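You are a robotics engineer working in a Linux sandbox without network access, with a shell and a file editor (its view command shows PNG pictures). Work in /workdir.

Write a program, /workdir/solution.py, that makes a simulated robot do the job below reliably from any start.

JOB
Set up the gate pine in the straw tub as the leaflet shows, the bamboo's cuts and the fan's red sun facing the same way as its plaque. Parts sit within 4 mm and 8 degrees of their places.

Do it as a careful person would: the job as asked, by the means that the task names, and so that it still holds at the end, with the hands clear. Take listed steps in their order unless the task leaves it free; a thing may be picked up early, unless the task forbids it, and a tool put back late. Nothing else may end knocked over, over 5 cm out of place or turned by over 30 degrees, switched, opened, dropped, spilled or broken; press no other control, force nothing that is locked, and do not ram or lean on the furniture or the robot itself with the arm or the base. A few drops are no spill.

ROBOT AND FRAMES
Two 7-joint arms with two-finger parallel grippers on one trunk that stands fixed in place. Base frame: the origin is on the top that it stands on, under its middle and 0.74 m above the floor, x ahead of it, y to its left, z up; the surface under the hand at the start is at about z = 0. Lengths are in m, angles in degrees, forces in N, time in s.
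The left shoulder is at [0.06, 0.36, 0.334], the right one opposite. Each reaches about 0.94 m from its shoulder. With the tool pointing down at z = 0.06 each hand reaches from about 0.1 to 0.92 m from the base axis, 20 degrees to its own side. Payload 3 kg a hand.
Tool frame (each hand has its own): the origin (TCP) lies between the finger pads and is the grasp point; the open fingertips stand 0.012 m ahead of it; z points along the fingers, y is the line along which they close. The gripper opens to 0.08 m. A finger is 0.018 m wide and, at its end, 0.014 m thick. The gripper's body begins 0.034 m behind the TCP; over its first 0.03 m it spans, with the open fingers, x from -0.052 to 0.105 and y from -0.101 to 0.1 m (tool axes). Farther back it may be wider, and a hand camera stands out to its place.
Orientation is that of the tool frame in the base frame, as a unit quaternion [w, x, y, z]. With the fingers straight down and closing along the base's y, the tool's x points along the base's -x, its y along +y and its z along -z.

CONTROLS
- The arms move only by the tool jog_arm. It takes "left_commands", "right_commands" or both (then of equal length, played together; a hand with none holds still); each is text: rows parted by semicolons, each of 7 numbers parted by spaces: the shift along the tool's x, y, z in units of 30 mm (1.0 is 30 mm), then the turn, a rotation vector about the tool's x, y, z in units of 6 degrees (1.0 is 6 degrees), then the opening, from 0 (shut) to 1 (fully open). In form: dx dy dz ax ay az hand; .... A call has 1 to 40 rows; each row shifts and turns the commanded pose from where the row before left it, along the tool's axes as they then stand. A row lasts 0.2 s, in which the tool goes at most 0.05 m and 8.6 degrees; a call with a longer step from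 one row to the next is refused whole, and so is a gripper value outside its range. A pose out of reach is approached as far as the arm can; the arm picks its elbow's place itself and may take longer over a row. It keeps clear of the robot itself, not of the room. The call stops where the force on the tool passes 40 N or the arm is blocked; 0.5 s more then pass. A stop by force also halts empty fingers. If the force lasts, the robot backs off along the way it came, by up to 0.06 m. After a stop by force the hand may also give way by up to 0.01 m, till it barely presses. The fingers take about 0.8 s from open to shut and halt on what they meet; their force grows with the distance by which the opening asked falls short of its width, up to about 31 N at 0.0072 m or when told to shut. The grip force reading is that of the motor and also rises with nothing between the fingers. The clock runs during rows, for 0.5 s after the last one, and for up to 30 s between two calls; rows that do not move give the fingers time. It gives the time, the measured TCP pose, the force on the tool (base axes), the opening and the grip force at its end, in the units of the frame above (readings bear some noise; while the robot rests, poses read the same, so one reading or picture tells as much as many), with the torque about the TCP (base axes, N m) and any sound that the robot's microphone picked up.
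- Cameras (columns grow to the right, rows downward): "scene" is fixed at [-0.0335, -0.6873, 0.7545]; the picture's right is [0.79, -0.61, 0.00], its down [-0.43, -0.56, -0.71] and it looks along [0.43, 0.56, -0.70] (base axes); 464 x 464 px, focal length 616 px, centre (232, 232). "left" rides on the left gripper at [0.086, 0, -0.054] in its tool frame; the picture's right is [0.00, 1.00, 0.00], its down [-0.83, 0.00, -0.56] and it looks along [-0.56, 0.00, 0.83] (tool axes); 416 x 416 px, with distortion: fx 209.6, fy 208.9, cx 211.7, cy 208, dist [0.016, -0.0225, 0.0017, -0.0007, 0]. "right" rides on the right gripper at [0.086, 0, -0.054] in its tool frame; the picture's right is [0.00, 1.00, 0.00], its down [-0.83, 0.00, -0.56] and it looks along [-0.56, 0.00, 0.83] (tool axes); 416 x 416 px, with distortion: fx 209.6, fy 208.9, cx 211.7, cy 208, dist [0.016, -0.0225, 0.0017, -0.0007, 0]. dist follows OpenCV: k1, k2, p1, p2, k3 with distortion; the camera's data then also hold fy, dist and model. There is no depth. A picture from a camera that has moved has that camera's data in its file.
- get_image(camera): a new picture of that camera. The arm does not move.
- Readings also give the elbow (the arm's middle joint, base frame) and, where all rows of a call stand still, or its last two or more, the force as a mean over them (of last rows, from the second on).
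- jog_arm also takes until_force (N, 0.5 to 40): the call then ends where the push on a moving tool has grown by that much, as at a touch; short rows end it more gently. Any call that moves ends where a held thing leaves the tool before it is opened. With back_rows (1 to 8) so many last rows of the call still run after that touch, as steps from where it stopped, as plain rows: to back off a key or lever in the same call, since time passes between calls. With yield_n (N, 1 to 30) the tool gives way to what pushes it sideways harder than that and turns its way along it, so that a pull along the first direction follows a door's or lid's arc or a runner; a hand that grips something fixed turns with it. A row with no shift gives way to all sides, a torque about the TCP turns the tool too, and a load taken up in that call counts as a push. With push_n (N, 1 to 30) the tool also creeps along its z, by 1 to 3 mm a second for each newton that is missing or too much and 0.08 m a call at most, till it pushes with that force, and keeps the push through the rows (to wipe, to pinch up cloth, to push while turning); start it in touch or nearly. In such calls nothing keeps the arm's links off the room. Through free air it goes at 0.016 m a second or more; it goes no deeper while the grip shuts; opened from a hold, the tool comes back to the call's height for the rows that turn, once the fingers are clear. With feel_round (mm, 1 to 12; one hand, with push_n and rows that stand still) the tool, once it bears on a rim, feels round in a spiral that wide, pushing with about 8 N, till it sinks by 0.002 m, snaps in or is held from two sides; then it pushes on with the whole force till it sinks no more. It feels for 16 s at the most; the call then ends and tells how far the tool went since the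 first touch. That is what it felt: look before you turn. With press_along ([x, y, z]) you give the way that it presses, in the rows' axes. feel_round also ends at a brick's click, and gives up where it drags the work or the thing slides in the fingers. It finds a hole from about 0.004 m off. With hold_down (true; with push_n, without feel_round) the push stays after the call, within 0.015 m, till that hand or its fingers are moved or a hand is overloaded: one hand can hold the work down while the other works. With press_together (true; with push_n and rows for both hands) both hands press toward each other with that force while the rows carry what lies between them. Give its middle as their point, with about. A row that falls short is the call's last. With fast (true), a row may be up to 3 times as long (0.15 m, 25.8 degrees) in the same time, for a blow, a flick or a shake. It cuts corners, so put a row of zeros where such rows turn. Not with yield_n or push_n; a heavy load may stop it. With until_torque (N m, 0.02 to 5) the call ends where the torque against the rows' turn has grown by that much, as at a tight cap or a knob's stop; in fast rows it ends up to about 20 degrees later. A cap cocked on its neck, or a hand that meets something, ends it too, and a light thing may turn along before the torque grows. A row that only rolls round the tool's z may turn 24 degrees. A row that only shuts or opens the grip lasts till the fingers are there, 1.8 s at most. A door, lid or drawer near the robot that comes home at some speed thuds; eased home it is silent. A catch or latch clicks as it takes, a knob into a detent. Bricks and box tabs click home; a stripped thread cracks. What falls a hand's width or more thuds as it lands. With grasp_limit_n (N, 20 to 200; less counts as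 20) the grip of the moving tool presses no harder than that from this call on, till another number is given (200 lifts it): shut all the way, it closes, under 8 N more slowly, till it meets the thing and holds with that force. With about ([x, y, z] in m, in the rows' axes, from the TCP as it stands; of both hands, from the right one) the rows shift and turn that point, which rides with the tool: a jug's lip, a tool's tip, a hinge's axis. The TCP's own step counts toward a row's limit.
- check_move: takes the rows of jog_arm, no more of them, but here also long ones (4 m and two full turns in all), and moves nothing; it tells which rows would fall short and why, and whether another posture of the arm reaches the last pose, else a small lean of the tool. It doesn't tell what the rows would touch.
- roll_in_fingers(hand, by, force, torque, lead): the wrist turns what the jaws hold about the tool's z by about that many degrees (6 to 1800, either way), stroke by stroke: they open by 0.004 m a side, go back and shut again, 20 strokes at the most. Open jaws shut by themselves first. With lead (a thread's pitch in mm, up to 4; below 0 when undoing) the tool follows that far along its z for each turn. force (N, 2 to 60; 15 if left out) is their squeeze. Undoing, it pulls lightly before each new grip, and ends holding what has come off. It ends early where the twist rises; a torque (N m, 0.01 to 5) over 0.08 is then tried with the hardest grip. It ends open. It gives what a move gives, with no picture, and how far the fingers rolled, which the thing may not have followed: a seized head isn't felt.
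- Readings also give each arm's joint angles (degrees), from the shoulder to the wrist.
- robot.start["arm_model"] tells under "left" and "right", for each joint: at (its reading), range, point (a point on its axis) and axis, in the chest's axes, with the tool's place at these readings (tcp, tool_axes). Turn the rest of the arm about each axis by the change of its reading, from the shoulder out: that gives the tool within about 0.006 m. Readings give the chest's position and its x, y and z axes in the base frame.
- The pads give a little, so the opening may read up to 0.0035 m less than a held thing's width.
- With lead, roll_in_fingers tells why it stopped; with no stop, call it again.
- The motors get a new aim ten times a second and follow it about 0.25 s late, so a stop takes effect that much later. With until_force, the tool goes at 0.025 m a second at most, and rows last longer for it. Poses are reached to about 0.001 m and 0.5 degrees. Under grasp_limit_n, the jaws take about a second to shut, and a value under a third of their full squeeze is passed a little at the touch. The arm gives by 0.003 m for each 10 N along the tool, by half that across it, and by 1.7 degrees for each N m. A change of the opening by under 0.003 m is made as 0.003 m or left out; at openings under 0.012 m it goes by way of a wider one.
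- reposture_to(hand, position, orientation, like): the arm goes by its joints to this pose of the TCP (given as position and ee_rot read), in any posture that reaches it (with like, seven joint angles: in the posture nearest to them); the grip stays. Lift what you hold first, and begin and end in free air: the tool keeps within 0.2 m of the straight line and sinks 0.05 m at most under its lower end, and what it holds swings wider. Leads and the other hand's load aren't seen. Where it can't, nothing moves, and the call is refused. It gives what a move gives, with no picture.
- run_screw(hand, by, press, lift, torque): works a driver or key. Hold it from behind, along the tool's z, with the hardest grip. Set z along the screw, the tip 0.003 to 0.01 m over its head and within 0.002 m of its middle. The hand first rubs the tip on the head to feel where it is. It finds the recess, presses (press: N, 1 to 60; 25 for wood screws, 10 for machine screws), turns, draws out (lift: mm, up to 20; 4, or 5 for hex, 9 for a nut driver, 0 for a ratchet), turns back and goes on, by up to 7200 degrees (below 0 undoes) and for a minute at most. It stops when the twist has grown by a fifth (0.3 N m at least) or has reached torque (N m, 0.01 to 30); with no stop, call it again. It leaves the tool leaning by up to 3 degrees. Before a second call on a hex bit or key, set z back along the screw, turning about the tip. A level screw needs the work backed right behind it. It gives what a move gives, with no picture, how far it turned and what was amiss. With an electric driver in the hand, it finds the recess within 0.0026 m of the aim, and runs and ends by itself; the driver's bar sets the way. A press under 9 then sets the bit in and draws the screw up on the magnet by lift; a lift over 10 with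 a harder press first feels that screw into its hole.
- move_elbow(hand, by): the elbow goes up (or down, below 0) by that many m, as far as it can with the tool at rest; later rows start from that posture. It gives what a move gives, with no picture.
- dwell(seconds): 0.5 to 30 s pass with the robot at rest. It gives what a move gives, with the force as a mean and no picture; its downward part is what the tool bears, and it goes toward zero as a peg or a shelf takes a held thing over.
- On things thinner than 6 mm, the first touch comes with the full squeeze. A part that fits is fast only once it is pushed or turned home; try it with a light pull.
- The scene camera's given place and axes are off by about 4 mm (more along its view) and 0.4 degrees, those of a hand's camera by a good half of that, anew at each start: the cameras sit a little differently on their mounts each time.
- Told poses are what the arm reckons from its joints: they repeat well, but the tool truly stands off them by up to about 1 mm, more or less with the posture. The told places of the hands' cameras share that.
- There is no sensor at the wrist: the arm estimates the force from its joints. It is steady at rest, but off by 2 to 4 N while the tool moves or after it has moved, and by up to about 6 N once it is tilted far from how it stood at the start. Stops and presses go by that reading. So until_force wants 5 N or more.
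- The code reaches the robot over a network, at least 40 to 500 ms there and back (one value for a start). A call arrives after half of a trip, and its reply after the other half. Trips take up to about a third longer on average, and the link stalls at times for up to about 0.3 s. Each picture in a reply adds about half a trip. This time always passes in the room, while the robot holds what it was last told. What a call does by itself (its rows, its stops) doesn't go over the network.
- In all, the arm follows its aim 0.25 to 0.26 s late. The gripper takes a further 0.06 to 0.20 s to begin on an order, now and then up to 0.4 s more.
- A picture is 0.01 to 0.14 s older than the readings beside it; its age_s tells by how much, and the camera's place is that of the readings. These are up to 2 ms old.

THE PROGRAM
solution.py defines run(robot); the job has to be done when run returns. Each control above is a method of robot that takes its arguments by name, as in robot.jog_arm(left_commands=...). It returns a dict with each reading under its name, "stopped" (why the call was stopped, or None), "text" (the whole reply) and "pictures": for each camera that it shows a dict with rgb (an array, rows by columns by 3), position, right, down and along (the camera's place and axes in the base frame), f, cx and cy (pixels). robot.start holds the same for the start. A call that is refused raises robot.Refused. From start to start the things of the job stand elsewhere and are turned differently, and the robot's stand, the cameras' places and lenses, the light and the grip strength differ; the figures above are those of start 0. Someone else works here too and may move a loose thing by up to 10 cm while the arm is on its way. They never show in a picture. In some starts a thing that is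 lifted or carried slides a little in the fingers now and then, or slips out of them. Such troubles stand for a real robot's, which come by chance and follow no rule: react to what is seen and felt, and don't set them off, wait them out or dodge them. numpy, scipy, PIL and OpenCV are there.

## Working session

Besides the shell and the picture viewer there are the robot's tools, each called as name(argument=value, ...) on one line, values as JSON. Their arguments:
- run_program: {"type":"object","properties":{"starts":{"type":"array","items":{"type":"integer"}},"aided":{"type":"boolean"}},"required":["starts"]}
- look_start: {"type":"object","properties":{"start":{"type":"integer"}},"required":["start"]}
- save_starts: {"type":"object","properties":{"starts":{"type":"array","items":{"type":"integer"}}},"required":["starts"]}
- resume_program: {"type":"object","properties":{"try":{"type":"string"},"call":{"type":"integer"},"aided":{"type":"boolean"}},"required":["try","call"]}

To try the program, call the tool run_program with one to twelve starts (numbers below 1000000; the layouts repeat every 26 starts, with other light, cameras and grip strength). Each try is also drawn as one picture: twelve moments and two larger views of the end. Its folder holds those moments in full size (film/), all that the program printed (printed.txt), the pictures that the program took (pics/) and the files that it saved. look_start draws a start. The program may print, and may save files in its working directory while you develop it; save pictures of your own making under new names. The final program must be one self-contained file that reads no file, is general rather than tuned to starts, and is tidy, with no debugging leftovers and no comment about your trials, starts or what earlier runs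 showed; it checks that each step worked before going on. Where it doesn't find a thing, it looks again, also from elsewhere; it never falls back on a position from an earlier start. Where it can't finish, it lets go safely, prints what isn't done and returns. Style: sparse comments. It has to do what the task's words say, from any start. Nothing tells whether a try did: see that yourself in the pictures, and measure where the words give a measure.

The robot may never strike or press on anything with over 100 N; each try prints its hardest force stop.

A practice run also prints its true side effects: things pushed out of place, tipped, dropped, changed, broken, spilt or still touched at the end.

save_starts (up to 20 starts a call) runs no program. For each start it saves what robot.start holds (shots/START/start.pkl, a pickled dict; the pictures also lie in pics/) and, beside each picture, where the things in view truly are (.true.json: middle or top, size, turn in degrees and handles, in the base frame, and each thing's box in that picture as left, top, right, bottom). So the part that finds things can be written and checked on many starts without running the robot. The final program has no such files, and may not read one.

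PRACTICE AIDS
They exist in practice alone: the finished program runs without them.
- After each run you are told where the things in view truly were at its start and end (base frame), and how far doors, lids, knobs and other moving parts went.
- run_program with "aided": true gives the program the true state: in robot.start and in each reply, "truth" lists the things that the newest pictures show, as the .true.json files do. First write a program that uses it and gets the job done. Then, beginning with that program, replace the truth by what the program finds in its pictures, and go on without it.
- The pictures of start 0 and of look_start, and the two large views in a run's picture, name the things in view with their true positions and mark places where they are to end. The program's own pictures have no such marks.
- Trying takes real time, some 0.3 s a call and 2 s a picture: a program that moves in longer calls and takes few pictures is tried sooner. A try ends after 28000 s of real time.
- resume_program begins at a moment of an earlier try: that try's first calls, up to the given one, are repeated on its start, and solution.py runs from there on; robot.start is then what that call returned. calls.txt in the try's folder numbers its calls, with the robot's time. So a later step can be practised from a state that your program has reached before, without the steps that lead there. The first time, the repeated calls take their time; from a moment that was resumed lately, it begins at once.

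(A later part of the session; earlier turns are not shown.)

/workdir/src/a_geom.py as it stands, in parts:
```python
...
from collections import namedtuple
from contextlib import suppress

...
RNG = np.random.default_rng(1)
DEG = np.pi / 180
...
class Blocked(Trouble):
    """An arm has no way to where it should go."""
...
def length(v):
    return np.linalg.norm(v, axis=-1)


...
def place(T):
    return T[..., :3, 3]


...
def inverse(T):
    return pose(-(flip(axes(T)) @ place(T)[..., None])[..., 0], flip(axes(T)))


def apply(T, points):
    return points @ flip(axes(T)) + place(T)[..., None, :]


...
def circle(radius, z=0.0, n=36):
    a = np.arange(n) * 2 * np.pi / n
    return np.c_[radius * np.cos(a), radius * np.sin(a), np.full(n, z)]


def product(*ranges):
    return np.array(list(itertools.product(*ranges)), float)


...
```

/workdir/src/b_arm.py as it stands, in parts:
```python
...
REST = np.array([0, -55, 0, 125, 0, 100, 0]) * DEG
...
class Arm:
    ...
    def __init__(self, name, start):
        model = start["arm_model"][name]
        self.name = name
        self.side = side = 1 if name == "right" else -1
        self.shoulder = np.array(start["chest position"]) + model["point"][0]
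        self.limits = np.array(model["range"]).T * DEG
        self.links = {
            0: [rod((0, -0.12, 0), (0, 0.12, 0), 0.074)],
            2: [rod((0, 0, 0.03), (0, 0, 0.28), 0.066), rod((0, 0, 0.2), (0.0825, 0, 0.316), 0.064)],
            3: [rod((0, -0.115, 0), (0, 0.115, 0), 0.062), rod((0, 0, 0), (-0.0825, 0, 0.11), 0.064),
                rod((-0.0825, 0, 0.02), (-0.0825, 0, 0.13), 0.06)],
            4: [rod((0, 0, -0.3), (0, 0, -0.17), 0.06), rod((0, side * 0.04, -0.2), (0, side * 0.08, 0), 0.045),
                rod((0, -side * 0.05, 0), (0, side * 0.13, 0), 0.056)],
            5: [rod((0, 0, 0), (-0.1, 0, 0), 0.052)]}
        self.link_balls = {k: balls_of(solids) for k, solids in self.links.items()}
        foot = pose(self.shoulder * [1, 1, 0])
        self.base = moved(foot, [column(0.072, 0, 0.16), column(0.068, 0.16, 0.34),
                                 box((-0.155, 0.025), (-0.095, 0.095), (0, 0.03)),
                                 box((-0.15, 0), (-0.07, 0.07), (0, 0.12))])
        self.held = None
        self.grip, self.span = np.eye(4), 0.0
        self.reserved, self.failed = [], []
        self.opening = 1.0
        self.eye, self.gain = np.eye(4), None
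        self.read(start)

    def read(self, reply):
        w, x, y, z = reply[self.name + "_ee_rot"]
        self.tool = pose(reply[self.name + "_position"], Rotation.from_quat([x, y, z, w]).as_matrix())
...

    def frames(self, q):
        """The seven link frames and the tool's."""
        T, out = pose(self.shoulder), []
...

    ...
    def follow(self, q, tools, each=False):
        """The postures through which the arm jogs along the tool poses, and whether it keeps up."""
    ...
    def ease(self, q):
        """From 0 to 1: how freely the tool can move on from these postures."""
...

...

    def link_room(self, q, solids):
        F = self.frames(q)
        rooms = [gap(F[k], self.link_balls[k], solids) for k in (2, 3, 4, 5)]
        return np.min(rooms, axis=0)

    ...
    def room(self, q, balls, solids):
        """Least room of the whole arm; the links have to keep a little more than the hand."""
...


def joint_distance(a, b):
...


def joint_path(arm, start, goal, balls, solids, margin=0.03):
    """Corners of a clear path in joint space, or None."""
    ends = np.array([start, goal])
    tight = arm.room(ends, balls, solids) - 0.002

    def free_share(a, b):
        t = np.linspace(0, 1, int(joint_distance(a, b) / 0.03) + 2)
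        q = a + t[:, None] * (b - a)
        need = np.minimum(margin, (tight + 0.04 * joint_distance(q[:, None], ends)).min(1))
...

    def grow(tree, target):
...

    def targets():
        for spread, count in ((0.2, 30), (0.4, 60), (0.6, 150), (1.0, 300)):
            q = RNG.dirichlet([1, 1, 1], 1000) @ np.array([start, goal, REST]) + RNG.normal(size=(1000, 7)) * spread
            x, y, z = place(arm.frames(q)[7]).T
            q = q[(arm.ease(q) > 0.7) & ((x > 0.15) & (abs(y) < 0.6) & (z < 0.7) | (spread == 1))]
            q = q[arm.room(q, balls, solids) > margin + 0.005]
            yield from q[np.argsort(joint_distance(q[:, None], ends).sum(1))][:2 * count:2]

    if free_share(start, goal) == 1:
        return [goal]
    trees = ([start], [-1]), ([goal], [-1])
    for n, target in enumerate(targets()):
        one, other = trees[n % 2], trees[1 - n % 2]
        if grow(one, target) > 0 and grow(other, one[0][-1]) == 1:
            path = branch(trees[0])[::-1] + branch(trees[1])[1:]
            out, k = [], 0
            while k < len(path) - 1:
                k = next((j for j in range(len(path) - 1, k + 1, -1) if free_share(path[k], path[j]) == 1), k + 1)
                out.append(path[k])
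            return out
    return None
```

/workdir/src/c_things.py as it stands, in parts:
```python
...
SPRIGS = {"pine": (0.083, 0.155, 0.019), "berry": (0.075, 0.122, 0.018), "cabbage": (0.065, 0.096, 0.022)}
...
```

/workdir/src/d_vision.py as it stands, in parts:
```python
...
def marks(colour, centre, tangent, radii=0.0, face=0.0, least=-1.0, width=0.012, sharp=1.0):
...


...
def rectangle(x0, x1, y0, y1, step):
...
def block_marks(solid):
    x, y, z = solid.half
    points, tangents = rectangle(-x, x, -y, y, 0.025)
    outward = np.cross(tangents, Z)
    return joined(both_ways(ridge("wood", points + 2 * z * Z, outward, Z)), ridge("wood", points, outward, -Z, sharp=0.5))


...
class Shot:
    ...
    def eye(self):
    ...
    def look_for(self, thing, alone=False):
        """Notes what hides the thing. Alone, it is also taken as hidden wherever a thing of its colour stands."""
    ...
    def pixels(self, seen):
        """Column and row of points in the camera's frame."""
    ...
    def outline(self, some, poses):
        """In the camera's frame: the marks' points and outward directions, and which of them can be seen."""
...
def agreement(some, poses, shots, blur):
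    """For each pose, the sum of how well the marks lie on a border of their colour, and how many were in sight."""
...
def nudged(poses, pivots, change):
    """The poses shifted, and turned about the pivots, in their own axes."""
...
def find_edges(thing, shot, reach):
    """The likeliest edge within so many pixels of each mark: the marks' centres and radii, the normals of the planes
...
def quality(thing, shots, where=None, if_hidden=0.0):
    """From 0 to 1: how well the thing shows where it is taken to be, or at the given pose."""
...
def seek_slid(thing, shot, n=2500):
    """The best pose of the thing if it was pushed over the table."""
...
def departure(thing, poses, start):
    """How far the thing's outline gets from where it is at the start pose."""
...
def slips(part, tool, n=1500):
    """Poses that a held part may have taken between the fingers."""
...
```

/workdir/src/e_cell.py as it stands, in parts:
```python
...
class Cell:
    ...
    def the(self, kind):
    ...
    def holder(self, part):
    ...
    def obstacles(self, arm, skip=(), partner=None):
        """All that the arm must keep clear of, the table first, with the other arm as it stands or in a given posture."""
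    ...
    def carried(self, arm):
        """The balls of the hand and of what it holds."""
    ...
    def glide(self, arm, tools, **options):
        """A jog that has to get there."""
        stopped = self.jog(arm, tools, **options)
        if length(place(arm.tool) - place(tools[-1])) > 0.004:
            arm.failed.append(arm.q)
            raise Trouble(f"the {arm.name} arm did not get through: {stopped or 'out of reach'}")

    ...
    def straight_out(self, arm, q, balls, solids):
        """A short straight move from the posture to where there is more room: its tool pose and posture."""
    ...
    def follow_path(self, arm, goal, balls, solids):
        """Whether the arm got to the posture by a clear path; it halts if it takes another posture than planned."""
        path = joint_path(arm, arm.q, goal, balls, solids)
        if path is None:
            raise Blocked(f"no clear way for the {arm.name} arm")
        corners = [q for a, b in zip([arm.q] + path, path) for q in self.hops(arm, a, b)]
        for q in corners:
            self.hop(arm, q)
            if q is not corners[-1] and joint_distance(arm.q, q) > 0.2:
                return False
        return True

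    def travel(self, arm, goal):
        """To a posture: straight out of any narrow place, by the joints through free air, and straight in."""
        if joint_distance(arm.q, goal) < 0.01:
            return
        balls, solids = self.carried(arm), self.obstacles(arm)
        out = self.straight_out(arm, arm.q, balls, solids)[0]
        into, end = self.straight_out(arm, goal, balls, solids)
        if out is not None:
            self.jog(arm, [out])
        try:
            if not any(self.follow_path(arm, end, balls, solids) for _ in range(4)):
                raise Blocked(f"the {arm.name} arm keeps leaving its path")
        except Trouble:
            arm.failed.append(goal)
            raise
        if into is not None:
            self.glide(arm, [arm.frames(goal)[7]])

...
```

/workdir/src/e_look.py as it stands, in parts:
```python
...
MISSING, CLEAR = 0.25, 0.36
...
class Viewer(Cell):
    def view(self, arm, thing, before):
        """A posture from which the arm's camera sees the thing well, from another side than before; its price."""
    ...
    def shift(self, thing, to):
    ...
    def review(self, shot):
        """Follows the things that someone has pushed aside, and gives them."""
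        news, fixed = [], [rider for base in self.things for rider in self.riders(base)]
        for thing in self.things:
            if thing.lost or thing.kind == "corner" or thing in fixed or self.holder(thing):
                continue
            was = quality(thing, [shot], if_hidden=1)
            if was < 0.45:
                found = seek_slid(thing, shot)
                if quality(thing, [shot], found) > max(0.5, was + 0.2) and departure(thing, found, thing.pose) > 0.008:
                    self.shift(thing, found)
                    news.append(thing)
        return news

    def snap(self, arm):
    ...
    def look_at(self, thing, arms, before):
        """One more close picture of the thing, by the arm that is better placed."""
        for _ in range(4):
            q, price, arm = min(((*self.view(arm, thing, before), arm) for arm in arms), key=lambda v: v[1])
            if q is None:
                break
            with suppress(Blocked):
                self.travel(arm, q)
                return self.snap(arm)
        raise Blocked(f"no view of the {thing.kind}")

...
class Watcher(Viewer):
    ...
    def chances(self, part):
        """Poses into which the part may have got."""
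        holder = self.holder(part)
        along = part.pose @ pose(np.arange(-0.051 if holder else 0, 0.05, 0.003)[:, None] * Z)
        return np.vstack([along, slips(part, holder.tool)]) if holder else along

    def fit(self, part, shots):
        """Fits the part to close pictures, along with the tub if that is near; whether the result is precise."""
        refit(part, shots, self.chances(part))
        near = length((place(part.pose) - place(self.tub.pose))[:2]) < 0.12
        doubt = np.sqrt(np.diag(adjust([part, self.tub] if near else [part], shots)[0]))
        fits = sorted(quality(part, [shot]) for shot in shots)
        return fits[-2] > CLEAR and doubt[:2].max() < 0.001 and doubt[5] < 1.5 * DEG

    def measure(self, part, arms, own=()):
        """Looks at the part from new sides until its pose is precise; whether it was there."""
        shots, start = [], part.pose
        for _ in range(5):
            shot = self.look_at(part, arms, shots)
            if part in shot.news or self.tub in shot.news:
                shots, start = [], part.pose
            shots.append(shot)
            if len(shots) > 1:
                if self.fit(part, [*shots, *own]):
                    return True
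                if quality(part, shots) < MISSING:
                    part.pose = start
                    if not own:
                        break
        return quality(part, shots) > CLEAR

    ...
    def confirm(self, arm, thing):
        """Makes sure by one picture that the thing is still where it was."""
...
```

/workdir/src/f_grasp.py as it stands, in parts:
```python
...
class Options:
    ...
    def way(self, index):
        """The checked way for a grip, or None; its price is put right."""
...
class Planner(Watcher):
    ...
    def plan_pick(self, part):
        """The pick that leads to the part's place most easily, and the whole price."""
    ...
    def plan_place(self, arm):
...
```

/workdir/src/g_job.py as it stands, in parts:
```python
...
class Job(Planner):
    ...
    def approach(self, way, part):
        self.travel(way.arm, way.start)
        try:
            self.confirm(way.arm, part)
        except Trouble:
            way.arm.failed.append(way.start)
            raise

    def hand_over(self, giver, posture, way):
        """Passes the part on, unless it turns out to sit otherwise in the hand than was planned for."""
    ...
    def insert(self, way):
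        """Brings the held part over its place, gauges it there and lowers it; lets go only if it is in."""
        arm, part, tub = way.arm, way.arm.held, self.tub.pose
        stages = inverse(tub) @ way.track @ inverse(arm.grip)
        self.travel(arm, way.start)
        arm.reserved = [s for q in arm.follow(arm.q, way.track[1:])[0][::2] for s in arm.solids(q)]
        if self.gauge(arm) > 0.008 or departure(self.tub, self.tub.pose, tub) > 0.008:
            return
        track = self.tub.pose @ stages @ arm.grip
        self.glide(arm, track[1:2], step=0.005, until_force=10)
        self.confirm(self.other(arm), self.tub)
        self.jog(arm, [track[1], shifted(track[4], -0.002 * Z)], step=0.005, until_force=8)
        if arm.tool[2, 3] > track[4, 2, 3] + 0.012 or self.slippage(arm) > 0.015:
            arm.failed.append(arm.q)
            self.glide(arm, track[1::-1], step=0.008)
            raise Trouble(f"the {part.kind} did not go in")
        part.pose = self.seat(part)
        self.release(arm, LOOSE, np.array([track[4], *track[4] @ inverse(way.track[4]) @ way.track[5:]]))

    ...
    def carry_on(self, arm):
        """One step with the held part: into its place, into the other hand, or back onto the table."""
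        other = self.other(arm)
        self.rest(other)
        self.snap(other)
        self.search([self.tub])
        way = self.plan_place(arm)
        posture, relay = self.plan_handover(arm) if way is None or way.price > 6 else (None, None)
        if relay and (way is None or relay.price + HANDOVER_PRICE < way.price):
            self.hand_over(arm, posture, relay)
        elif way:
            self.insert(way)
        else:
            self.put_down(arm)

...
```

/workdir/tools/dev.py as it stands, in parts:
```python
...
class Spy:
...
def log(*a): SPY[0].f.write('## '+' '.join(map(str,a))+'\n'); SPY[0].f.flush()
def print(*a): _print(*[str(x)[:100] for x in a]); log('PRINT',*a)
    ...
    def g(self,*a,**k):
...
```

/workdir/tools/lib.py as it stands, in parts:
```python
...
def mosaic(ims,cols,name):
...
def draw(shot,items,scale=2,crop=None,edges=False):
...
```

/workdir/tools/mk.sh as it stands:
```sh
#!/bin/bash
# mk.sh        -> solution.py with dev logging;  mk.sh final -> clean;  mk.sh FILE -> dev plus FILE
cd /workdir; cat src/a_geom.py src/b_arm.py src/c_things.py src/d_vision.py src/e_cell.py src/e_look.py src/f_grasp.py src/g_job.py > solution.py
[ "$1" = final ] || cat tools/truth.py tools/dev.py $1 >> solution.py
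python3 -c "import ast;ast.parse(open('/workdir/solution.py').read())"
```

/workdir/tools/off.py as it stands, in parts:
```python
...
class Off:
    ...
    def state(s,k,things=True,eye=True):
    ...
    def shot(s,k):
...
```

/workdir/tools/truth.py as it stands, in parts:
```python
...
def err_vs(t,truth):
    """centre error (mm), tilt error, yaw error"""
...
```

View /workdir/view/a.png

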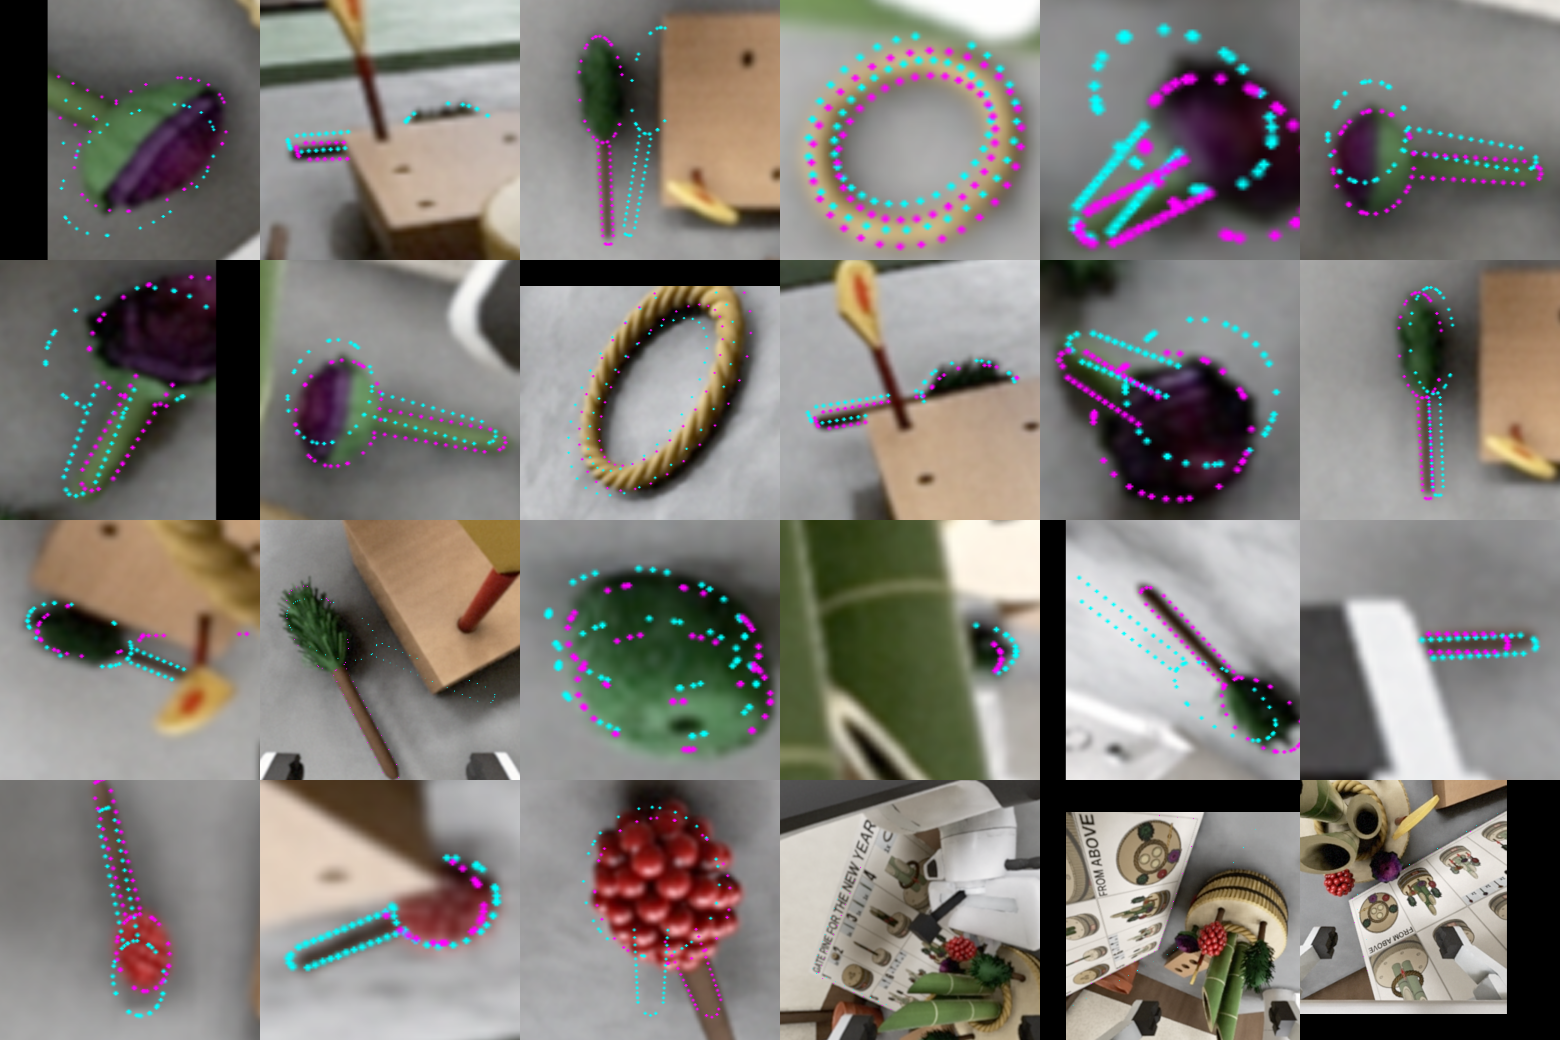

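```bash
cd /workdir; grep -n -B7 -A3 "no clear" runs/020_start107/spy.txt | cut -c1-200 | head -40; cat > /tmp/t17.py <<'E'
exec(open('/workdir/tools/off.py').read())
o=Off('020_start104'); j=o.state(120); way=j.plan_place(j.left); j=o.state(121); L,R=j.left,j.right
L.reserved=[s for q in L.follow(L.q,way.track[1:])[0][::2] for s in L.solids(q)]
sh=o.shot(121); j=o.state(121)
q,price=j.view(R,L.held,[sh]); print(np.round(q/DEG),price,place(R.frames(q)[7]))
balls,solids=j.carried(R),j.obstacles(R)
out,q0=j.straight_out(R,R.q,balls,solids); into,q1=j.straight_out(R,q,balls,solids)
print(R.room(np.array([R.q,q0,q1,q,REST]),balls,solids))
for a,b in((q0,q1),(q0,REST),(REST,q1)):
    t=time.time(); p=joint_path(R,a,b,balls,solids); print(p and len(p),time.time()-t)
E
python3 /tmp/t17.py
```

```text
227-177 reposture_to {'hand': 'left', 'like': [-11, 5, -8, 129, 12, 73, -128]} t=350.7 p=[0.479, 0.4638, 0.2151] q=[-11, 4, -7, 129, 12, 73, -128] w=0.08 F=[-1.0, -2.8, -0.5]  
228-178 jog_arm {'left_commands': '2 rows'} t=351.8 p=[0.4796, 0.4634, 0.1958] q=[-11, 6, -7, 130, 12, 70, -129] w=0.08 F=[-0.2, -4.6, 1.5]  
229-179 get_image {'camera': 'left'} shot 45
230-## fit short pole [44, 45] ok q [0.74, 0.73] sd [0.77, 0.66, 0.46] 0.6 e[0.4, -1.7, -0.3] t0.2 y-1.7 tub 
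231-## plan_pick short pole short pole left price 2.0 at [3.0, -2.0, 75.0] lean 64 w28 total 5.3 cpu 2
232-180 jog_arm {'left_commands': '2 rows'} t=355.9 p=[0.4797, 0.4634, 0.1958] q=[-11, 6, -7, 130, 12, 70, -129] w=0.042 F=[-0.2, -4.6, 1.5]  
233-181 jog_arm {'left_commands': '2 rows'} t=356.9 p=[0.4799, 0.4633, 0.2254] q=[-11, 4, -7, 129, 12, 74, -128] w=0.042 F=[0.8, -3.1, -0.3]  
234:## PRINT no clear way for the left arm
235-182 reposture_to {'hand': 'left', 'like': [0, -55, 0, 125, 0, 100, 0]} t=363.1 p=[0.3038, 0.3602, 0.6033] q=[0, -55, 0, 125, 0, 100, 0] w=0.042 F=[-0.2, -3.4, 1.6]  
236-183 jog_arm {'left_commands': '2 rows'} t=364.6 p=[0.3039, 0.3602, 0.6032] q=[0, -55, 0, 125, 0, 100, 0] w=0.08 F=[-0.9, -2.5, 0.0]  
237-184 reposture_to {'hand': 'left', 'like': [-17, -12, -26, 156, 66, 64, -45]} t=367.5 p=[0.421, 0.4983, 0.2275] q=[-17, -11, -27, 156, 66, 64, -45] w=0.08 F=[-0.6, -2.1, -1.4]  
--
240-187 reposture_to {'hand': 'left', 'like': [-31, 9, -27, 147, 64, 74, -81]} t=370.9 p=[0.3734, 0.582, 0.1494] q=[-34, 9, -24, 147, 64, 73, -81] w=0.08 F=[-1.5, -2.0, -2.7]  
241-188 reposture_to {'hand': 'left', 'like': [-28, 8, -5, 134, 40, 71, -115]} t=372.5 p=[0.4671, 0.5026, 0.1861] q=[-28, 8, -5, 134, 39, 71, -115] w=0.08 F=[0.2, -3.6, -1.5]  
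242-189 get_image {'camera': 'left'} shot 47
243-## fit short pole [46, 47] ok q [0.71, 0.71] sd [0.75, 0.64, 0.43] 0.6 e[1.4, -2.5, -0.3] t1.5 y-1.8 tub 
244-## plan_pick short pole short pole left price 2.6 at [3.0, -3.0, 95.0] lean 90 w28 total 6.8 cpu 2
245-190 jog_arm {'left_commands': '2 rows'} t=376.5 p=[0.467, 0.5027, 0.186] q=[-28, 8, -5, 134, 40, 71, -115] w=0.042 F=[0.5, -3.8, -1.3]  
246-191 jog_arm {'left_commands': '3 rows'} t=377.8 p=[0.4675, 0.5025, 0.2162] q=[-28, 4, -6, 134, 38, 74, -112] w=0.042 F=[0.4, -3.4, -1.1]  
247:## PRINT no clear way for the left arm
248-192 reposture_to {'hand': 'left', 'like': [0, -55, 0, 125, 0, 100, 0]} t=383.5 p=[0.3039, 0.36, 0.6033] q=[0, -55, 0, 125, 0, 100, 0] w=0.042 F=[-1.1, -2.4, 0.7]  
249-193 jog_arm {'left_commands': '2 rows'} t=384.9 p=[0.304, 0.3599, 0.6032] q=[0, -55, 0, 125, 0, 100, 0] w=0.08 F=[-1.1, -2.3, 0.7]  
250-194 reposture_to {'hand': 'left', 'like': [-25, 1, -13, 144, 67, 65, -57]} t=387.6 p=[0.4787, 0.5123, 0.2071] q=[-23, 1, -15, 144, 67, 65, -58] w=0.08 F=[-1.1, -2.1, -1.3]  
[ 94.  84. -84.  58.  25. 145. -45.] 9.598871582716361 [0.37948561 0.05147527 0.25908507]
[0.03270417 0.042      0.03231714 0.03231714 0.042     ]
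None 5.082559585571289
None 4.832905292510986
None 7.3991265296936035
```

```bash
cd /workdir; cat >> /tmp/t17.py <<'E'
def probe(j,A,goal):
    balls,solids=j.carried(A),j.obstacles(A)
    out,q0=j.straight_out(A,A.q,balls,solids); into,q1=j.straight_out(A,goal,balls,solids)
    print('goal',np.round(goal/DEG),'rooms',A.room(np.array([A.q,q0,q1,goal]),balls,solids).round(3),'ease',A.ease(np.array([q0,q1])).round(2))
    for m in(.03,.02,.012):
        r=[]
        for _ in range(3):
            t=time.time(); p=joint_path(A,q0,q1,balls,solids,m); r.append((p and len(p),round(time.time()-t,1)))
        print(m,r)
probe(j,R,q); probe(j,R,REST)
o=Off('020_start107')
for k in(45,47):
    j=o.state(k+1); j=o.state(k,False); p=j.the('short pole'); p.hole='short pole'; w=j.plan_pick(p)[0]; j.left.width=.042; probe(j,j.left,w.start)
E
python3 /tmp/t17.py | tail -n +6
```

```text
goal [ 94.  84. -84.  58.  25. 145. -45.] rooms [0.033 0.042 0.032 0.032] ease [0.64 0.76]
0.03 [(None, 5.2), (None, 5.4), (None, 5.2)]
0.02 [(None, 5.6), (None, 5.4), (None, 5.4)]
0.012 [(None, 6.2), (None, 7.0), (None, 5.8)]
goal [  0. -55.   0. 125.   0. 100.   0.] rooms [0.033 0.042 0.042 0.042] ease [0.64 1.  ]
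0.03 [(None, 4.7), (None, 4.6), (None, 4.9)]
0.02 [(3, 4.0), (4, 1.9), (None, 4.7)]
0.012 [(3, 5.0), (2, 4.6), (None, 4.9)]
goal [-50.  12.  62. 158. -95.  72. -19.] rooms [0.017 0.042 0.023 0.023] ease [1.   0.81]
0.03 [(None, 2.3), (None, 2.3), (None, 2.1)]
0.02 [(None, 2.3), (None, 2.3), (None, 2.2)]
0.012 [(3, 0.2), (2, 0.4), (2, 0.6)]
goal [-80. -42. 105. 158. -68.  39. -19.] rooms [0.02  0.042 0.023 0.016] ease [1.  0.7]
0.03 [(None, 1.9), (None, 1.9), (None, 2.2)]
0.02 [(None, 2.3), (None, 2.3), (2, 1.4)]
0.012 [(None, 2.3), (None, 2.4), (3, 1.9)]
```

```bash
cd /workdir; python3 - <<'E'
p='src/b_arm.py'; s=open(p).read()
a=s.index("    def targets():"); b=s.index("        if grow(one, target) > 0")
s=s[:a]+'''    def targets():
        """Postures to grow towards, and for which tree: first those the arm came by, then ever wilder ones."""
        yield from itertools.product(arm.trail[:-7:-1], (0, 1))
        for spread, count in ((0.2, 24), (0.3, 24), (0.4, 40), (0.6, 60), (1.0, 80)):
            q = RNG.dirichlet([1, 1, 1], 1000) @ np.array([start, goal, REST]) + RNG.normal(size=(1000, 7)) * spread
            x, y, z = place(arm.frames(q)[7]).T
            q = q[(arm.ease(q) > 0.7) & ((x > 0.15) & (abs(y) < 0.6) & (z < 0.7) | (spread == 1))]
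            q = q[arm.room(q, balls, solids) > margin + 0.005]
            yield from zip(q[np.argsort(joint_distance(q[:, None], ends).sum(1))][:2 * count:2], itertools.cycle((0, 1)))
            for side in (0, 1) * 2:
                q = RNG.choice(trees[side][0], 300) + RNG.normal(size=(300, 7)) * 0.25
                q = q[(arm.ease(q) > 0.5) & (arm.room(q, balls, solids) > margin)]
                yield from zip(q[np.argsort(joint_distance(q, REST))[:16:2]], itertools.repeat(side))

    if free_share(start, goal) == 1:
        return [goal]
    trees = ([start], [-1]), ([goal], [-1])
    for target, side in targets():
        one, other = trees[side], trees[1 - side]
'''+s[b:]
s=s.replace("self.reserved, self.failed = [], []","self.reserved, self.failed, self.trail = [], [], []")
s=s.replace("def joint_path(arm, start, goal, balls, solids, margin=0.03):","def joint_path(arm, start, goal, balls, solids, margin):")
open(p,'w').write(s)
p='src/e_cell.py'; s=open(p).read()
s=s.replace("""        path = joint_path(arm, arm.q, goal, balls, solids)
        if path is None:
            raise Blocked(f"no clear way for the {arm.name} arm")
""","""        path = joint_path(arm, arm.q, goal, balls, solids, 0.03) or joint_path(arm, arm.q, goal, balls, solids, 0.014)
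        if path is None:
            raise Blocked(f"no clear way for the {arm.name} arm")
        arm.trail += [arm.q] + path[:-1]
""")
open(p,'w').write(s)
E
sed -i 's/p=joint_path(R,a,b,balls,solids);/p=joint_path(R,a,b,balls,solids,.03);/; s/for m in(.03,.02,.012)/for m in(.03,.014)/' /tmp/t17.py; python3 /tmp/t17.py | tail -n +6
```

```text
goal [ 94.  84. -84.  58.  25. 145. -45.] rooms [0.033 0.042 0.032 0.032] ease [0.64 0.76]
0.03 [(None, 9.6), (None, 9.6), (None, 9.2)]
0.014 [(None, 11.6), (None, 11.3), (None, 10.5)]
goal [  0. -55.   0. 125.   0. 100.   0.] rooms [0.033 0.042 0.042 0.042] ease [0.64 1.  ]
0.03 [(4, 1.3), (3, 2.1), (3, 2.4)]
0.014 [(2, 0.8), (2, 0.8), (2, 1.2)]
goal [-50.  12.  62. 158. -95.  72. -19.] rooms [0.017 0.042 0.023 0.023] ease [1.   0.81]
0.03 [(None, 3.0), (None, 3.0), (None, 3.0)]
0.014 [(3, 1.0), (2, 0.4), (2, 2.0)]
goal [-80. -42. 105. 158. -68.  39. -19.] rooms [0.02  0.042 0.023 0.016] ease [1.  0.7]
0.03 [(None, 3.0), (None, 3.2), (None, 3.1)]
0.014 [(2, 1.5), (2, 1.0), (2, 0.3)]
```

```bash
cd /workdir; cat > /tmp/t18.py <<'E'
exec(open('/workdir/tools/off.py').read())
o=Off('020_start104'); ims=[]
for ks in([39,40],[44,45],[49,50]):
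    S=[o.shot(k) for k in ks]; j=o.state(ks[-1]+1); j=o.state(ks[-1]); p=j.the('short pole'); j.fit(p,S); print(err_vs(p,o.log[ks[-1]]['now']))
    for s in S:
        s.look_for(p); c,r,pl,w=find_edges(p,s,2); im=draw(s,[],6)
        pts,out,v=s.outline(p.marks,p.pose); u,vv=s.pixels(pts[v]); e=((apply(inverse(s.camera)@p.pose,c)*pl).sum(-1)+r)
        u2,v2=s.pixels(pts[v]-e[:,None]*out[v])
        for a,b,a2,b2,ww,col in zip(u,vv,u2,v2,w,p.marks.colour[v]):
            cv2.circle(im,(int(a*6+3),int(b*6+3)),2,(0,255,255) if col=='cream' else (0,0,255),-1); cv2.circle(im,(int(a2*6+3),int(b2*6+3)),1,(255,0,255) if ww>.2 else (255,128,0),-1)
        cu,cv=s.pixels(apply(inverse(s.camera)@p.pose,(0.14*Z)[None])); im=cv2.getRectSubPix(im,(500,500),(float(cu[0]*6),float(cv[0]*6))); ims.append(im)
        d=apply(inverse(p.pose),s.eye[None])[0]-.14*Z; print('  view az %.0f el %.0f d %.2f'%(np.arctan2(d[0],-d[1])/DEG,np.arcsin(d[2]/length(d))/DEG,length(d)))
mosaic(ims,3,'a')
E
python3 /tmp/t18.py
```

```text
(array([ 0.81691604, -0.81001943,  1.48125046]), np.float64(0.3854795775319483), np.float64(-3.8673593963570383))
  view az -112 el 28 d 0.22
  view az -173 el 18 d 0.12
(array([-0.43253756, -1.12374915, -0.88778659]), np.float64(0.7563736479435436), np.float64(3.390563310992123))
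  view az -20 el 13 d 0.14
  view az 98 el 27 d 0.13
(array([-0.54448956, -1.32560686,  1.17125808]), np.float64(0.025304010371533847), np.float64(3.0190923578071476))
  view az 122 el -0 d 0.14
  view az -163 el 1 d 0.14
```

View /workdir/view/a.png

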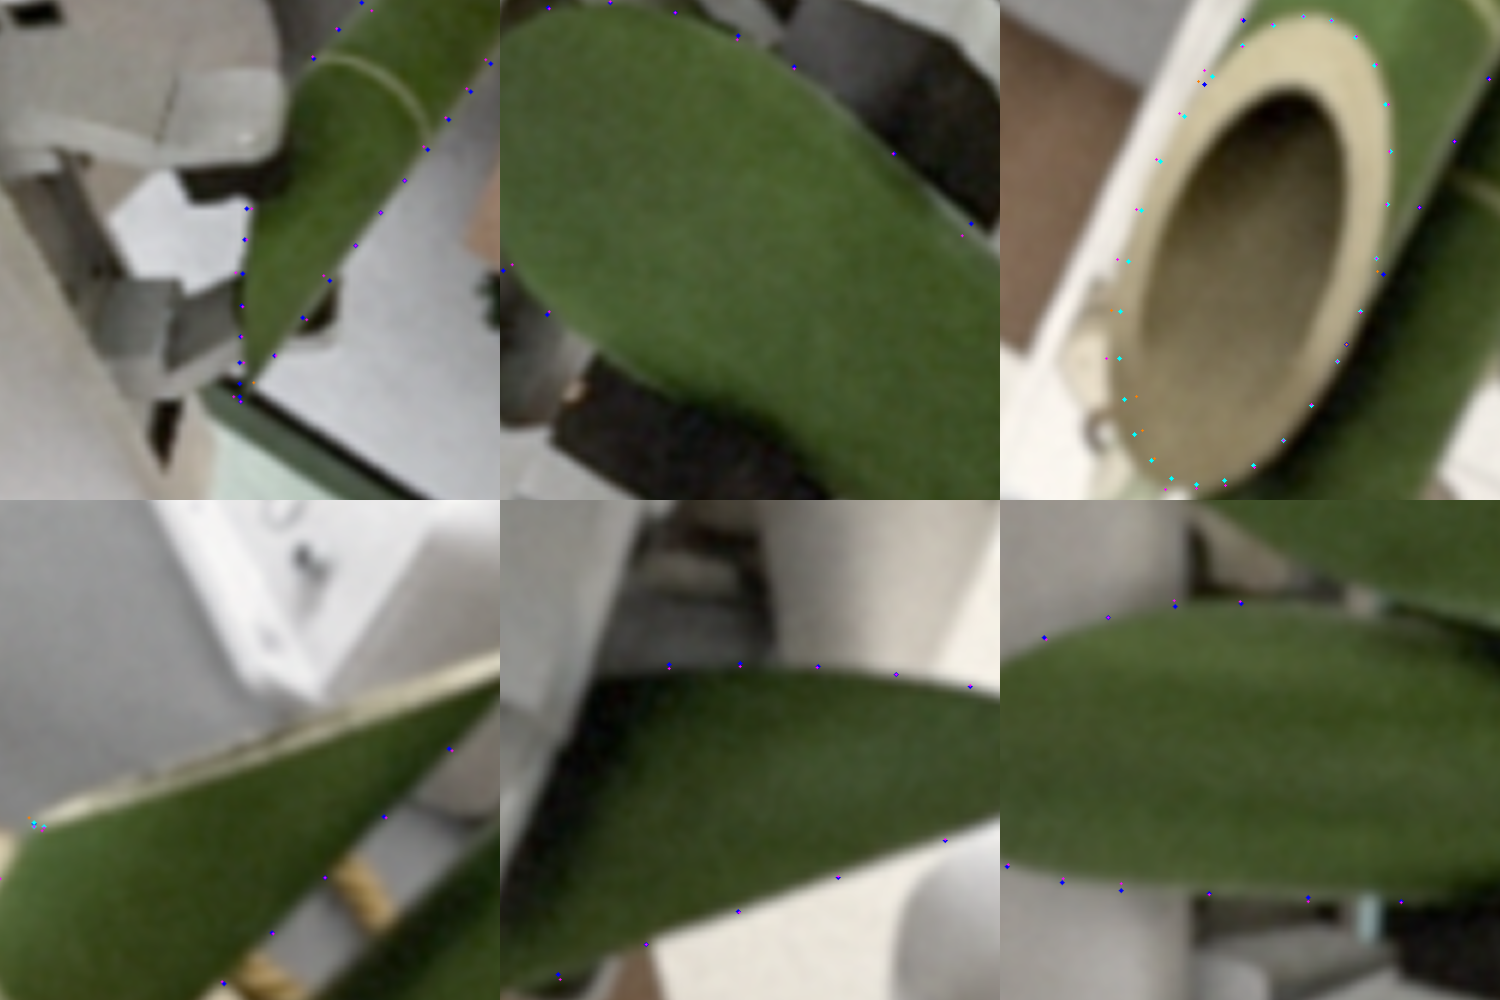

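```bash
cd /workdir; python3 - <<'E'
p='src/e_look.py'; s=open(p).read()
s=s.replace("""                found = seek_slid(thing, shot)
                if quality(thing, [shot], found) > max(0.5, was + 0.2) and departure(thing, found, thing.pose) > 0.008:
                    self.shift(thing, found)
""","""                found = seek_slid(thing, shot)
                gain = np.diff(agreement(thing.marks, np.array([thing.pose, found]), [shot], 0.005)[0])[0]
                better = gain > 20 and quality(thing, [shot], found) > max(0.5, was + 0.2)
                if better and departure(thing, found, thing.pose) > 0.008:
                    self.shift(thing, found)
""")
s=s.replace("""        for _ in range(4):
            q, price, arm = min(""","""        for _ in range(3):
            q, price, arm = min(""")
s=s.replace("""        return np.vstack([along, slips(part, holder.tool)]) if holder else along
""","""        around = nudged(part.pose, part.token, RNG.normal(size=(1500, 6)) * np.repeat([0.008, 0.2], 3))
        return np.vstack([along, slips(part, holder.tool) if holder else around])
""")
s=s.replace("""        return fits[-2] > CLEAR and doubt[:2].max() < 0.001 and doubt[5] < 1.5 * DEG
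""","""        enough = 0.002 if near and part.kind in SPRIGS and not self.holder(part) else 0.001
        return fits[-2] > CLEAR and doubt[:2].max() < enough and doubt[5] < 1.5 * DEG
""")
s=s.replace("""            shot = self.look_at(part, arms, shots)
            if part in shot.news""","""            try:
                shot = self.look_at(part, arms, shots)
            except Blocked:
                if len(shots) + len(own) < 2:
                    raise
                self.fit(part, [*shots, *own])
                break
            if part in shot.news""")
open(p,'w').write(s)
p='src/d_vision.py'; s=open(p).read()
s=s.replace("points, tangents = rectangle(-x, x, -y, y, 0.025)\n    outward","points, tangents = rectangle(-x, x, -y, y, 0.016)\n    outward")
open(p,'w').write(s)
p='src/b_arm.py'; s=open(p).read()
s=s.replace("""    def link_room(self""","""    @contextmanager
    def trying(self, q):
        \"\"\"Remembers the posture if what is done with it fails.\"\"\"
        try:
            yield
        except Trouble:
            self.failed.append(q)
            raise

    def link_room(self""")
open(p,'w').write(s)
p='src/a_geom.py'; s=open(p).read()
s=s.replace("from contextlib import suppress","from contextlib import contextmanager, suppress")
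open(p,'w').write(s)
p='src/e_cell.py'; s=open(p).read()
s=s.replace("""        try:
            if not any(self.follow_path(arm, end, balls, solids) for _ in range(4)):
                raise Blocked(f"the {arm.name} arm keeps leaving its path")
        except Trouble:
            arm.failed.append(goal)
            raise
""","""        with arm.trying(goal):
            if not any(self.follow_path(arm, end, balls, solids) for _ in range(4)):
                raise Blocked(f"the {arm.name} arm keeps leaving its path")
""")
open(p,'w').write(s)
p='src/g_job.py'; s=open(p).read()
s=s.replace("""        try:
            self.confirm(way.arm, part)
        except Trouble:
            way.arm.failed.append(way.start)
            raise
""","""        with way.arm.trying(way.start):
            self.confirm(way.arm, part)
""")
s=s.replace("""            self.hand_over(arm, posture, relay)
        elif way:
            self.insert(way)
""","""            with arm.trying(posture):
                self.hand_over(arm, posture, relay)
        elif way:
            with arm.trying(way.start):
                self.insert(way)
""")
s=s.replace("""            arm.failed.append(arm.q)
            self.glide(arm, track[1::-1], step=0.008)""","""            self.glide(arm, track[1::-1], step=0.008)""")
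open(p,'w').write(s)
E
cat > tools/g.sh <<'E'
#!/bin/bash
# g.sh RUNPREFIX: the notable lines of each try
for d in /workdir/runs/$1*; do echo "--- $(basename $d) $(grep '^## END' $d/spy.txt | cut -c8-)"; grep "^##" $d/spy.txt | cut -c4- | uniq -c | sed 's/^ *1 //' | awk '/^=====/{h=$0;next} /!!!/&&!/^poles|^find (pot|twine)/||/PRINT|LOST|MOVED|put_down/||/^gauge/&&$2>8||/^misfit/&&$(NF-4)>0.55&&0{if(h){print h;h=""};print}' | cut -c1-${2:-150}; done
E
chmod +x tools/g.sh; tools/mk.sh
```

```text
(no output)
```

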